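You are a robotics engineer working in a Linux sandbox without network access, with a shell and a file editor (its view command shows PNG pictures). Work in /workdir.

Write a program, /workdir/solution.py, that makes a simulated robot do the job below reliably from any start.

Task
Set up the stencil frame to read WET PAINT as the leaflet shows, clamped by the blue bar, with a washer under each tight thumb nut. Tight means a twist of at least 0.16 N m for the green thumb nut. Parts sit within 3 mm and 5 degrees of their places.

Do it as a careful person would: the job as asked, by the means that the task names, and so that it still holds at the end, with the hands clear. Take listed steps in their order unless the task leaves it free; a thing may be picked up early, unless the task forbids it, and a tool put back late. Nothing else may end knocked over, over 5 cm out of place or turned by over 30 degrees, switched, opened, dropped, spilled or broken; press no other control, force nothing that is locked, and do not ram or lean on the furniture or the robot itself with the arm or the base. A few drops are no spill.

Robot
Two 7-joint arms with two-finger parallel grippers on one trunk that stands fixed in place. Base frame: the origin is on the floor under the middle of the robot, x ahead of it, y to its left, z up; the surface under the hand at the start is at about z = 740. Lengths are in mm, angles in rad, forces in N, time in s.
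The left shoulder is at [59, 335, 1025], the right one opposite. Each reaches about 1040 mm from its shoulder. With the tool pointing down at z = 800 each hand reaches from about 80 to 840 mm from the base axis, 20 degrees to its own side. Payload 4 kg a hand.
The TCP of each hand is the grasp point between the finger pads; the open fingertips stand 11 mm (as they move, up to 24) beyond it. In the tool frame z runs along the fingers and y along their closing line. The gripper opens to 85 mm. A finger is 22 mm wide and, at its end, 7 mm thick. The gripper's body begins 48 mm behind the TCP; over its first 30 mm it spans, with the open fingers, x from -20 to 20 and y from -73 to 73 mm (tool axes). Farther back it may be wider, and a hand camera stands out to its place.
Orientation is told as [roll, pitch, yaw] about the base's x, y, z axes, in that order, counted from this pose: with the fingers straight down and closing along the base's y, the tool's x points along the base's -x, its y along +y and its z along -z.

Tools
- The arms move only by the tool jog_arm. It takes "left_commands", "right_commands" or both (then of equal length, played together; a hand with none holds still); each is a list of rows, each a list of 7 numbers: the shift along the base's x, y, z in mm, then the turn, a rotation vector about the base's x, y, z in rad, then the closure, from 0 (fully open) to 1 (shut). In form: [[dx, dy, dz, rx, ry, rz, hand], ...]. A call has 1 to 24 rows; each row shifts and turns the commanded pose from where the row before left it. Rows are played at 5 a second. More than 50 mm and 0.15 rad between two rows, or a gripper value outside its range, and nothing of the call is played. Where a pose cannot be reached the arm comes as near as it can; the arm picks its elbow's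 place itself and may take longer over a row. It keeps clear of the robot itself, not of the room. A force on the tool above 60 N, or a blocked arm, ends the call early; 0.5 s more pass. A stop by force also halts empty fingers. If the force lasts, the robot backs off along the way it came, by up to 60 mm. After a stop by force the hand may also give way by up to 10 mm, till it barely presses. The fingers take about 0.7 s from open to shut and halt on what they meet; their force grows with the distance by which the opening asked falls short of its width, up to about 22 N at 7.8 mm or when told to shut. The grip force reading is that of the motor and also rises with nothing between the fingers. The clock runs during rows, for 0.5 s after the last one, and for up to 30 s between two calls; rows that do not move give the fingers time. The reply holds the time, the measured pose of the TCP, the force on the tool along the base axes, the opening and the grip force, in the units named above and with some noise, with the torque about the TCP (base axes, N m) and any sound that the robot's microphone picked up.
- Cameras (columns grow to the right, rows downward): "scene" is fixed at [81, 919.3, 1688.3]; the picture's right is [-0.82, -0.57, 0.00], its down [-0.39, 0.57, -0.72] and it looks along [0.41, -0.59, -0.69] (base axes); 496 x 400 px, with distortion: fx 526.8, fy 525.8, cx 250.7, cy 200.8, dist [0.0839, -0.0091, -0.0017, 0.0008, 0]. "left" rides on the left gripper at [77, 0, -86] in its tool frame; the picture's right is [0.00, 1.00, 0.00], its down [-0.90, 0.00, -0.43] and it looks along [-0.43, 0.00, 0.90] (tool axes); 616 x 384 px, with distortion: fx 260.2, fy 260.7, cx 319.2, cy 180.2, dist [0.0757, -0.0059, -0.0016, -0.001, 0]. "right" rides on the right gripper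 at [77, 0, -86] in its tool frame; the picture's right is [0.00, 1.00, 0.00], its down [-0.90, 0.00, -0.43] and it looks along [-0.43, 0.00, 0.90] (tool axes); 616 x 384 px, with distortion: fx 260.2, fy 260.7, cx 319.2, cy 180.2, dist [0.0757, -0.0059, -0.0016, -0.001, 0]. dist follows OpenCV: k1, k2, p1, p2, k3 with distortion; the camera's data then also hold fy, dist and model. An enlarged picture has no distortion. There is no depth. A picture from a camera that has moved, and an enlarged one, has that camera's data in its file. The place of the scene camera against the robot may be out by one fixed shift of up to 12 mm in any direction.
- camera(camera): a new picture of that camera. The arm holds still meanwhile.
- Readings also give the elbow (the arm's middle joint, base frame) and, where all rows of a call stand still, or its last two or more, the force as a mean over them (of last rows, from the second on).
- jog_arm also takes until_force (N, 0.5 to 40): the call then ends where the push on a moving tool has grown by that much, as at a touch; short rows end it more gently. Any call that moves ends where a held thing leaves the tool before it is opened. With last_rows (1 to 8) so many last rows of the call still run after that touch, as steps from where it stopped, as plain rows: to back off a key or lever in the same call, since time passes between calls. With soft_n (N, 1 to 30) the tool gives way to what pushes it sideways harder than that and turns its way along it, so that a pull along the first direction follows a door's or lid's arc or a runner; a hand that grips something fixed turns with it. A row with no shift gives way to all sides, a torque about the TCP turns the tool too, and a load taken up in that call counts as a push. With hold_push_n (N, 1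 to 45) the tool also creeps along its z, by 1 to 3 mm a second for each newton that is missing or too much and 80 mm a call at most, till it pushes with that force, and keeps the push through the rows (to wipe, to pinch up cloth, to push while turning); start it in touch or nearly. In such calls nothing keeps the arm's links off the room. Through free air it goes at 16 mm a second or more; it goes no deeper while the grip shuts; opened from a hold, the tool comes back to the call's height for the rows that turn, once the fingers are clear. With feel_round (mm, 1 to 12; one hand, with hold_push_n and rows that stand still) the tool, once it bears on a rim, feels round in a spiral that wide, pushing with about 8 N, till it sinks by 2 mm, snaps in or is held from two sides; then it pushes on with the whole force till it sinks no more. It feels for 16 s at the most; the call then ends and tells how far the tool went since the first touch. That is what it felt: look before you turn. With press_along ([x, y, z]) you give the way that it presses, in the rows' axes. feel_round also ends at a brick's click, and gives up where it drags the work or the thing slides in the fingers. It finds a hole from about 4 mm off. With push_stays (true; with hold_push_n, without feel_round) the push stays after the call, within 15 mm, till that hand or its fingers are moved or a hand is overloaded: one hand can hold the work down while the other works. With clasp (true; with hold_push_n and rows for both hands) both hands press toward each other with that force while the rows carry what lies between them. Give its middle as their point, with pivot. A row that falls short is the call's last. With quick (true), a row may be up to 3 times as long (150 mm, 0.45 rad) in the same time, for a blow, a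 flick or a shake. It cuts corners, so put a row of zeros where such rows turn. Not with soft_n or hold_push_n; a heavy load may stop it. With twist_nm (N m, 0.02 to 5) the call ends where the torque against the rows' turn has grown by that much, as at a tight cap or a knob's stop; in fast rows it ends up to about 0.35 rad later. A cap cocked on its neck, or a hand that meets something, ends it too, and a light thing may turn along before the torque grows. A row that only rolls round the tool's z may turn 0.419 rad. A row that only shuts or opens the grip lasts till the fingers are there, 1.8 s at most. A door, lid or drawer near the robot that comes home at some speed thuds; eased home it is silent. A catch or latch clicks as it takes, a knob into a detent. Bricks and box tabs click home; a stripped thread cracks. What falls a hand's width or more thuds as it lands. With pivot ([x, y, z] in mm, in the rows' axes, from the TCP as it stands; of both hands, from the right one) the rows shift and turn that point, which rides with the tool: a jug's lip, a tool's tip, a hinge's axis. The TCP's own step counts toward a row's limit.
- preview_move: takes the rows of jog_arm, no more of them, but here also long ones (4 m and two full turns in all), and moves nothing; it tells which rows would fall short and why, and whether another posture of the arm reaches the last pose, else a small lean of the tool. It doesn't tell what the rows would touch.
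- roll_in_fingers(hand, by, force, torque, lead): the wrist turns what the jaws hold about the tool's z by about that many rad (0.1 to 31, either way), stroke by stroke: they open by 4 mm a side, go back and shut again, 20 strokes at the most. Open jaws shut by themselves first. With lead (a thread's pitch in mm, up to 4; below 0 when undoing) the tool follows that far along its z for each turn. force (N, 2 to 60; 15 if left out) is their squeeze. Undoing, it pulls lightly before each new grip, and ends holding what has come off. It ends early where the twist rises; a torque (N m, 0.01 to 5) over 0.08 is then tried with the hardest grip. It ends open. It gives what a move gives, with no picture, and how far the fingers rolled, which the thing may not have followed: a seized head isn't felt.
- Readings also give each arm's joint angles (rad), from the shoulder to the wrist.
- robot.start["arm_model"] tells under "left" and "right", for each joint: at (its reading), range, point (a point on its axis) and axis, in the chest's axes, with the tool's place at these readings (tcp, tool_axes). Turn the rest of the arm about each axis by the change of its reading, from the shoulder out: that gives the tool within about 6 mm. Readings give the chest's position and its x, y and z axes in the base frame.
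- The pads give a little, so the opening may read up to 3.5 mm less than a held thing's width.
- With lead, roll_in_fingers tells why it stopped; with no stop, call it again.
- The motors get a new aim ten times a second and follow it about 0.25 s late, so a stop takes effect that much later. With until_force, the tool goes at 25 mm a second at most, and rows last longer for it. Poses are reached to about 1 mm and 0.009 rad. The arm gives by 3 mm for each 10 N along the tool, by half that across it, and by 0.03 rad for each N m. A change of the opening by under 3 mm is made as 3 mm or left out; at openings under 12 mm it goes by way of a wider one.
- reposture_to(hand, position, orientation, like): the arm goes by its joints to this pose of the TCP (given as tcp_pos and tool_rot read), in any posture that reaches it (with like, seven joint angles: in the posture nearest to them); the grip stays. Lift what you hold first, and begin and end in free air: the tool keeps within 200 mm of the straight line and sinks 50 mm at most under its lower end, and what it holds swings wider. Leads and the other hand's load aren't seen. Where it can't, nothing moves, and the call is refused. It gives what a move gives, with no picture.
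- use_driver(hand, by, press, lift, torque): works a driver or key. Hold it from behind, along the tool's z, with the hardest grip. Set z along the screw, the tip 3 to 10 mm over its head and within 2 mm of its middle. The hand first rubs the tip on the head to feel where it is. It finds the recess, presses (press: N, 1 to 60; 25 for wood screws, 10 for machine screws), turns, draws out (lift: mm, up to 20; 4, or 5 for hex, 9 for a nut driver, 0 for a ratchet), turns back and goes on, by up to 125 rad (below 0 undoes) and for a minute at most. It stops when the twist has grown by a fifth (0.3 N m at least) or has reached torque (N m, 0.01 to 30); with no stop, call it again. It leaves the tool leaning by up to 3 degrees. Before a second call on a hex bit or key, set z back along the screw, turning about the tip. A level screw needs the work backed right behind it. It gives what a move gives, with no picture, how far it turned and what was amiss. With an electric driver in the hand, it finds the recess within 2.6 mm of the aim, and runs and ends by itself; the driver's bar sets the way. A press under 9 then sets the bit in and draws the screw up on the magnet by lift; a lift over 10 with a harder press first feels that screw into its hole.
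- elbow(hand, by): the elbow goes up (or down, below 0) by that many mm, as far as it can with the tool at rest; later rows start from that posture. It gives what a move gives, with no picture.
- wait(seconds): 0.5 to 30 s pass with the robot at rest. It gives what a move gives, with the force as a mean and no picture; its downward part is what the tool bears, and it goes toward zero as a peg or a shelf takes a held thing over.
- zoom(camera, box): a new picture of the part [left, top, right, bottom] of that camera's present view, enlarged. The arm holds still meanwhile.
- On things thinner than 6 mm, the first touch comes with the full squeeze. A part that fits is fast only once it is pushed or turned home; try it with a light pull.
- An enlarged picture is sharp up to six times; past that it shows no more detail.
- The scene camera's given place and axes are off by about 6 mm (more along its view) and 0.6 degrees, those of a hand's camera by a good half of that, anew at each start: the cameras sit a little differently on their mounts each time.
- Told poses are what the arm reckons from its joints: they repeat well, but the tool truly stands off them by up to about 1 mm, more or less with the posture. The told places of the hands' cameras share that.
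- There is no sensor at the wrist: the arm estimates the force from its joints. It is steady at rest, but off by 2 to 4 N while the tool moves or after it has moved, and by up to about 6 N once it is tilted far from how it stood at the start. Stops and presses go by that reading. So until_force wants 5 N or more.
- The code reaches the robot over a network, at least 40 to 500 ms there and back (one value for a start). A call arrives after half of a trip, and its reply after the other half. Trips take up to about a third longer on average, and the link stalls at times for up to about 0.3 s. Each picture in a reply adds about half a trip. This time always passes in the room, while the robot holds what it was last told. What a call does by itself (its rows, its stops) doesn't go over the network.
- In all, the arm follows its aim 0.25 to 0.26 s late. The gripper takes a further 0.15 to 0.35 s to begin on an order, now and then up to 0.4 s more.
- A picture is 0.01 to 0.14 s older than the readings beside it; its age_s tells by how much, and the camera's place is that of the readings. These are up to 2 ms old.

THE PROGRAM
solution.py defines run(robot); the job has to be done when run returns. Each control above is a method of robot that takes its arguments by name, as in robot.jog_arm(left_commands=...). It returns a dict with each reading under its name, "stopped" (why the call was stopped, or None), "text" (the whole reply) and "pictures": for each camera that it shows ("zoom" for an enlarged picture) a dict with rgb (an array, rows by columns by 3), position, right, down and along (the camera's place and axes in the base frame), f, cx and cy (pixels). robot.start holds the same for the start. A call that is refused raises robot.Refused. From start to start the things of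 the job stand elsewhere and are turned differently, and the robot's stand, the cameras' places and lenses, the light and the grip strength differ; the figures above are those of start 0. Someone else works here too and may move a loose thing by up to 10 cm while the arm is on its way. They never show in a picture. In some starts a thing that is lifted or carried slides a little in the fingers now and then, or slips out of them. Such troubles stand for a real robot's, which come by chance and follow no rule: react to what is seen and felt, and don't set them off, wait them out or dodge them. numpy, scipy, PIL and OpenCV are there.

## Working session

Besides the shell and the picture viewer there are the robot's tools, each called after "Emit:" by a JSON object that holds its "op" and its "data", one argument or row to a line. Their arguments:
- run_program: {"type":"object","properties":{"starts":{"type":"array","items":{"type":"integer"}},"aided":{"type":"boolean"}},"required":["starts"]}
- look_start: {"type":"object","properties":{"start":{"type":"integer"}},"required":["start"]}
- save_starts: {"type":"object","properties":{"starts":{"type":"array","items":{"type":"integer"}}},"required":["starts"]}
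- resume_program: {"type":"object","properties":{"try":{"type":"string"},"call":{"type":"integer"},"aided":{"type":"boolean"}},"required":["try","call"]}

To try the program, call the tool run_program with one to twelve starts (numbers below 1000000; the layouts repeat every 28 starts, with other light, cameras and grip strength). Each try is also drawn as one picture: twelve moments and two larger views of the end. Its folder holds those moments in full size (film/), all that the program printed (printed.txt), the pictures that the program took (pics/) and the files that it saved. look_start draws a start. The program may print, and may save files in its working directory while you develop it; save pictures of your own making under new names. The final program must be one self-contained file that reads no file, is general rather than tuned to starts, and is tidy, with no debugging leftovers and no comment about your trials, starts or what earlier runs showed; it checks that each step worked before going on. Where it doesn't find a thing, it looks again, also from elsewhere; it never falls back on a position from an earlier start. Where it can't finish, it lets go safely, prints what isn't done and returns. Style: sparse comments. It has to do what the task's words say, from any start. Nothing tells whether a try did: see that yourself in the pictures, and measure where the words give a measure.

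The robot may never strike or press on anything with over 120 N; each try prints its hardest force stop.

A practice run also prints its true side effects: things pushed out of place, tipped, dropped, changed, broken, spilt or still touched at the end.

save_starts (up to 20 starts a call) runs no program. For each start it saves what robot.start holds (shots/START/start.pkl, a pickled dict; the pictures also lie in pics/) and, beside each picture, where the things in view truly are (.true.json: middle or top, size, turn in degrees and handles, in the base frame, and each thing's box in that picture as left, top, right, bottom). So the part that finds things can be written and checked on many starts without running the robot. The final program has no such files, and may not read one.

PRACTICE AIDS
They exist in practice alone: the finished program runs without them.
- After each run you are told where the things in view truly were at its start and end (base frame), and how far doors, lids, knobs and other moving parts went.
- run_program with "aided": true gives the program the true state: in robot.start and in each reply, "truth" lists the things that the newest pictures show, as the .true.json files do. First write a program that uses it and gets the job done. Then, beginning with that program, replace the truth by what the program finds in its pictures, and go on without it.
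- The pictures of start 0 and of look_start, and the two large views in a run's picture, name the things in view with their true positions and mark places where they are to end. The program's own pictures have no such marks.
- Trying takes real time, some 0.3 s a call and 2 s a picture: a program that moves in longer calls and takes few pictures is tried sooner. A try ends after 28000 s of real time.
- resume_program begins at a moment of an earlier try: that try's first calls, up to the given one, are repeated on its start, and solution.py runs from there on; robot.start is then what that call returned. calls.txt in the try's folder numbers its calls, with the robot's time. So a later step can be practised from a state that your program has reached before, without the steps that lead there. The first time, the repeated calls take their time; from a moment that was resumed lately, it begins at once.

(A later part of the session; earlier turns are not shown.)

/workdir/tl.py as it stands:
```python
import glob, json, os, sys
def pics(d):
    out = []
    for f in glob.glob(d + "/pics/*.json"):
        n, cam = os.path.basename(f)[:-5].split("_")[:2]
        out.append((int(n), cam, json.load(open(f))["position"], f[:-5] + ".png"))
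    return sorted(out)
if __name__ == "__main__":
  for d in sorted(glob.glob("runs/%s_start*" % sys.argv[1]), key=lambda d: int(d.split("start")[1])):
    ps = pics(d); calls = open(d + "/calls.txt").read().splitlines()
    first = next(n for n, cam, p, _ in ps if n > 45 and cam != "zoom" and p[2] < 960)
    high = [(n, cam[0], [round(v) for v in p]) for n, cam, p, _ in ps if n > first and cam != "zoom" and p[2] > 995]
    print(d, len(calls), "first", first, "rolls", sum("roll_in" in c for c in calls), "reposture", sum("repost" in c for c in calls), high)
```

```bash
cd /workdir && cmp solution.py sol_075.py && echo same && timeout 20 python tl.py 075 | tail -50
```

```text
same
runs/075_start101 505 first 73 rolls 19 reposture 0 []
runs/075_start102 540 first 67 rolls 19 reposture 0 [(387, 'l', [460, 393, 1100]), (395, 'l', [312, 387, 1116]), (403, 'l', [266, 156, 1116]), (406, 'l', [430, 146, 1092])]
runs/075_start103 491 first 76 rolls 19 reposture 0 []
runs/075_start104 514 first 70 rolls 18 reposture 0 [(290, 'r', [677, -247, 1026])]
runs/075_start105 521 first 66 rolls 18 reposture 0 [(104, 'l', [766, 310, 1026])]
runs/075_start106 495 first 71 rolls 18 reposture 0 []
runs/075_start107 507 first 73 rolls 19 reposture 0 []
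runs/075_start108 526 first 72 rolls 19 reposture 0 []
runs/075_start109 521 first 70 rolls 18 reposture 0 []
runs/075_start119 509 first 72 rolls 19 reposture 0 [(192, 'l', [694, 462, 1026]), (327, 'r', [619, -184, 1026])]
```

```bash
cd /workdir && cat tl3.py; timeout 60 python tl3.py 075 102:387 104:290 105:104 119:192 119:327 | tail -120; ls -lt /tmp/*.jpg | head -3
```

```text
from tl import *
import cv2, numpy as np
rows = []
for spec in sys.argv[2:]:
    s, n0 = spec.split(":"); n0 = int(n0)
    ps = [p for p in pics("runs/%s_start%s" % (sys.argv[1], s)) if p[1] != "zoom"]
    k = next(i for i, p in enumerate(ps) if p[0] == n0)
    ims = []
    for n, cam, p, f in ps[k - 1:k + 2]:
        im = cv2.resize(cv2.imread(f), (308, 192), interpolation=cv2.INTER_AREA)
        cv2.putText(im, "%s: %d %s z%d" % (s, n, cam[0], p[2]), (5, 18), 0, 0.6, (0, 0, 255), 2); ims.append(im)
    rows.append(np.hstack(ims))
if len(rows) % 2: rows.append(rows[0] * 0)
cv2.imwrite("/tmp/a.jpg", np.vstack([np.hstack(rows[i:i + 2]) for i in range(0, len(rows), 2)]), [cv2.IMWRITE_JPEG_QUALITY, 92])
-rw-r--r-- 1 agent agent 238646 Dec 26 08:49 /tmp/a.jpg
-rw-r--r-- 1 agent agent 369201 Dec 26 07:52 /tmp/b.jpg
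-rw-r--r-- 1 agent agent 611048 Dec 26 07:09 /tmp/c.jpg
```

View /tmp/a.jpg

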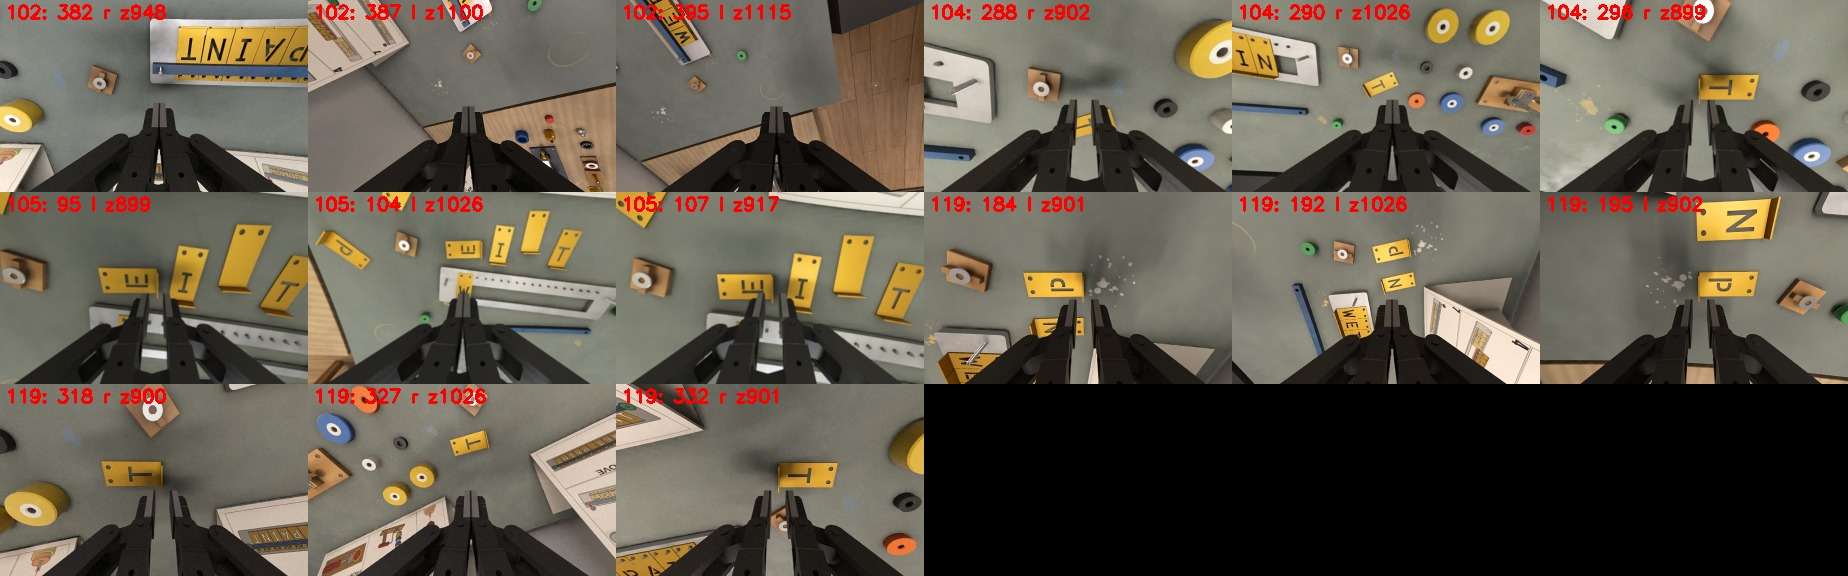

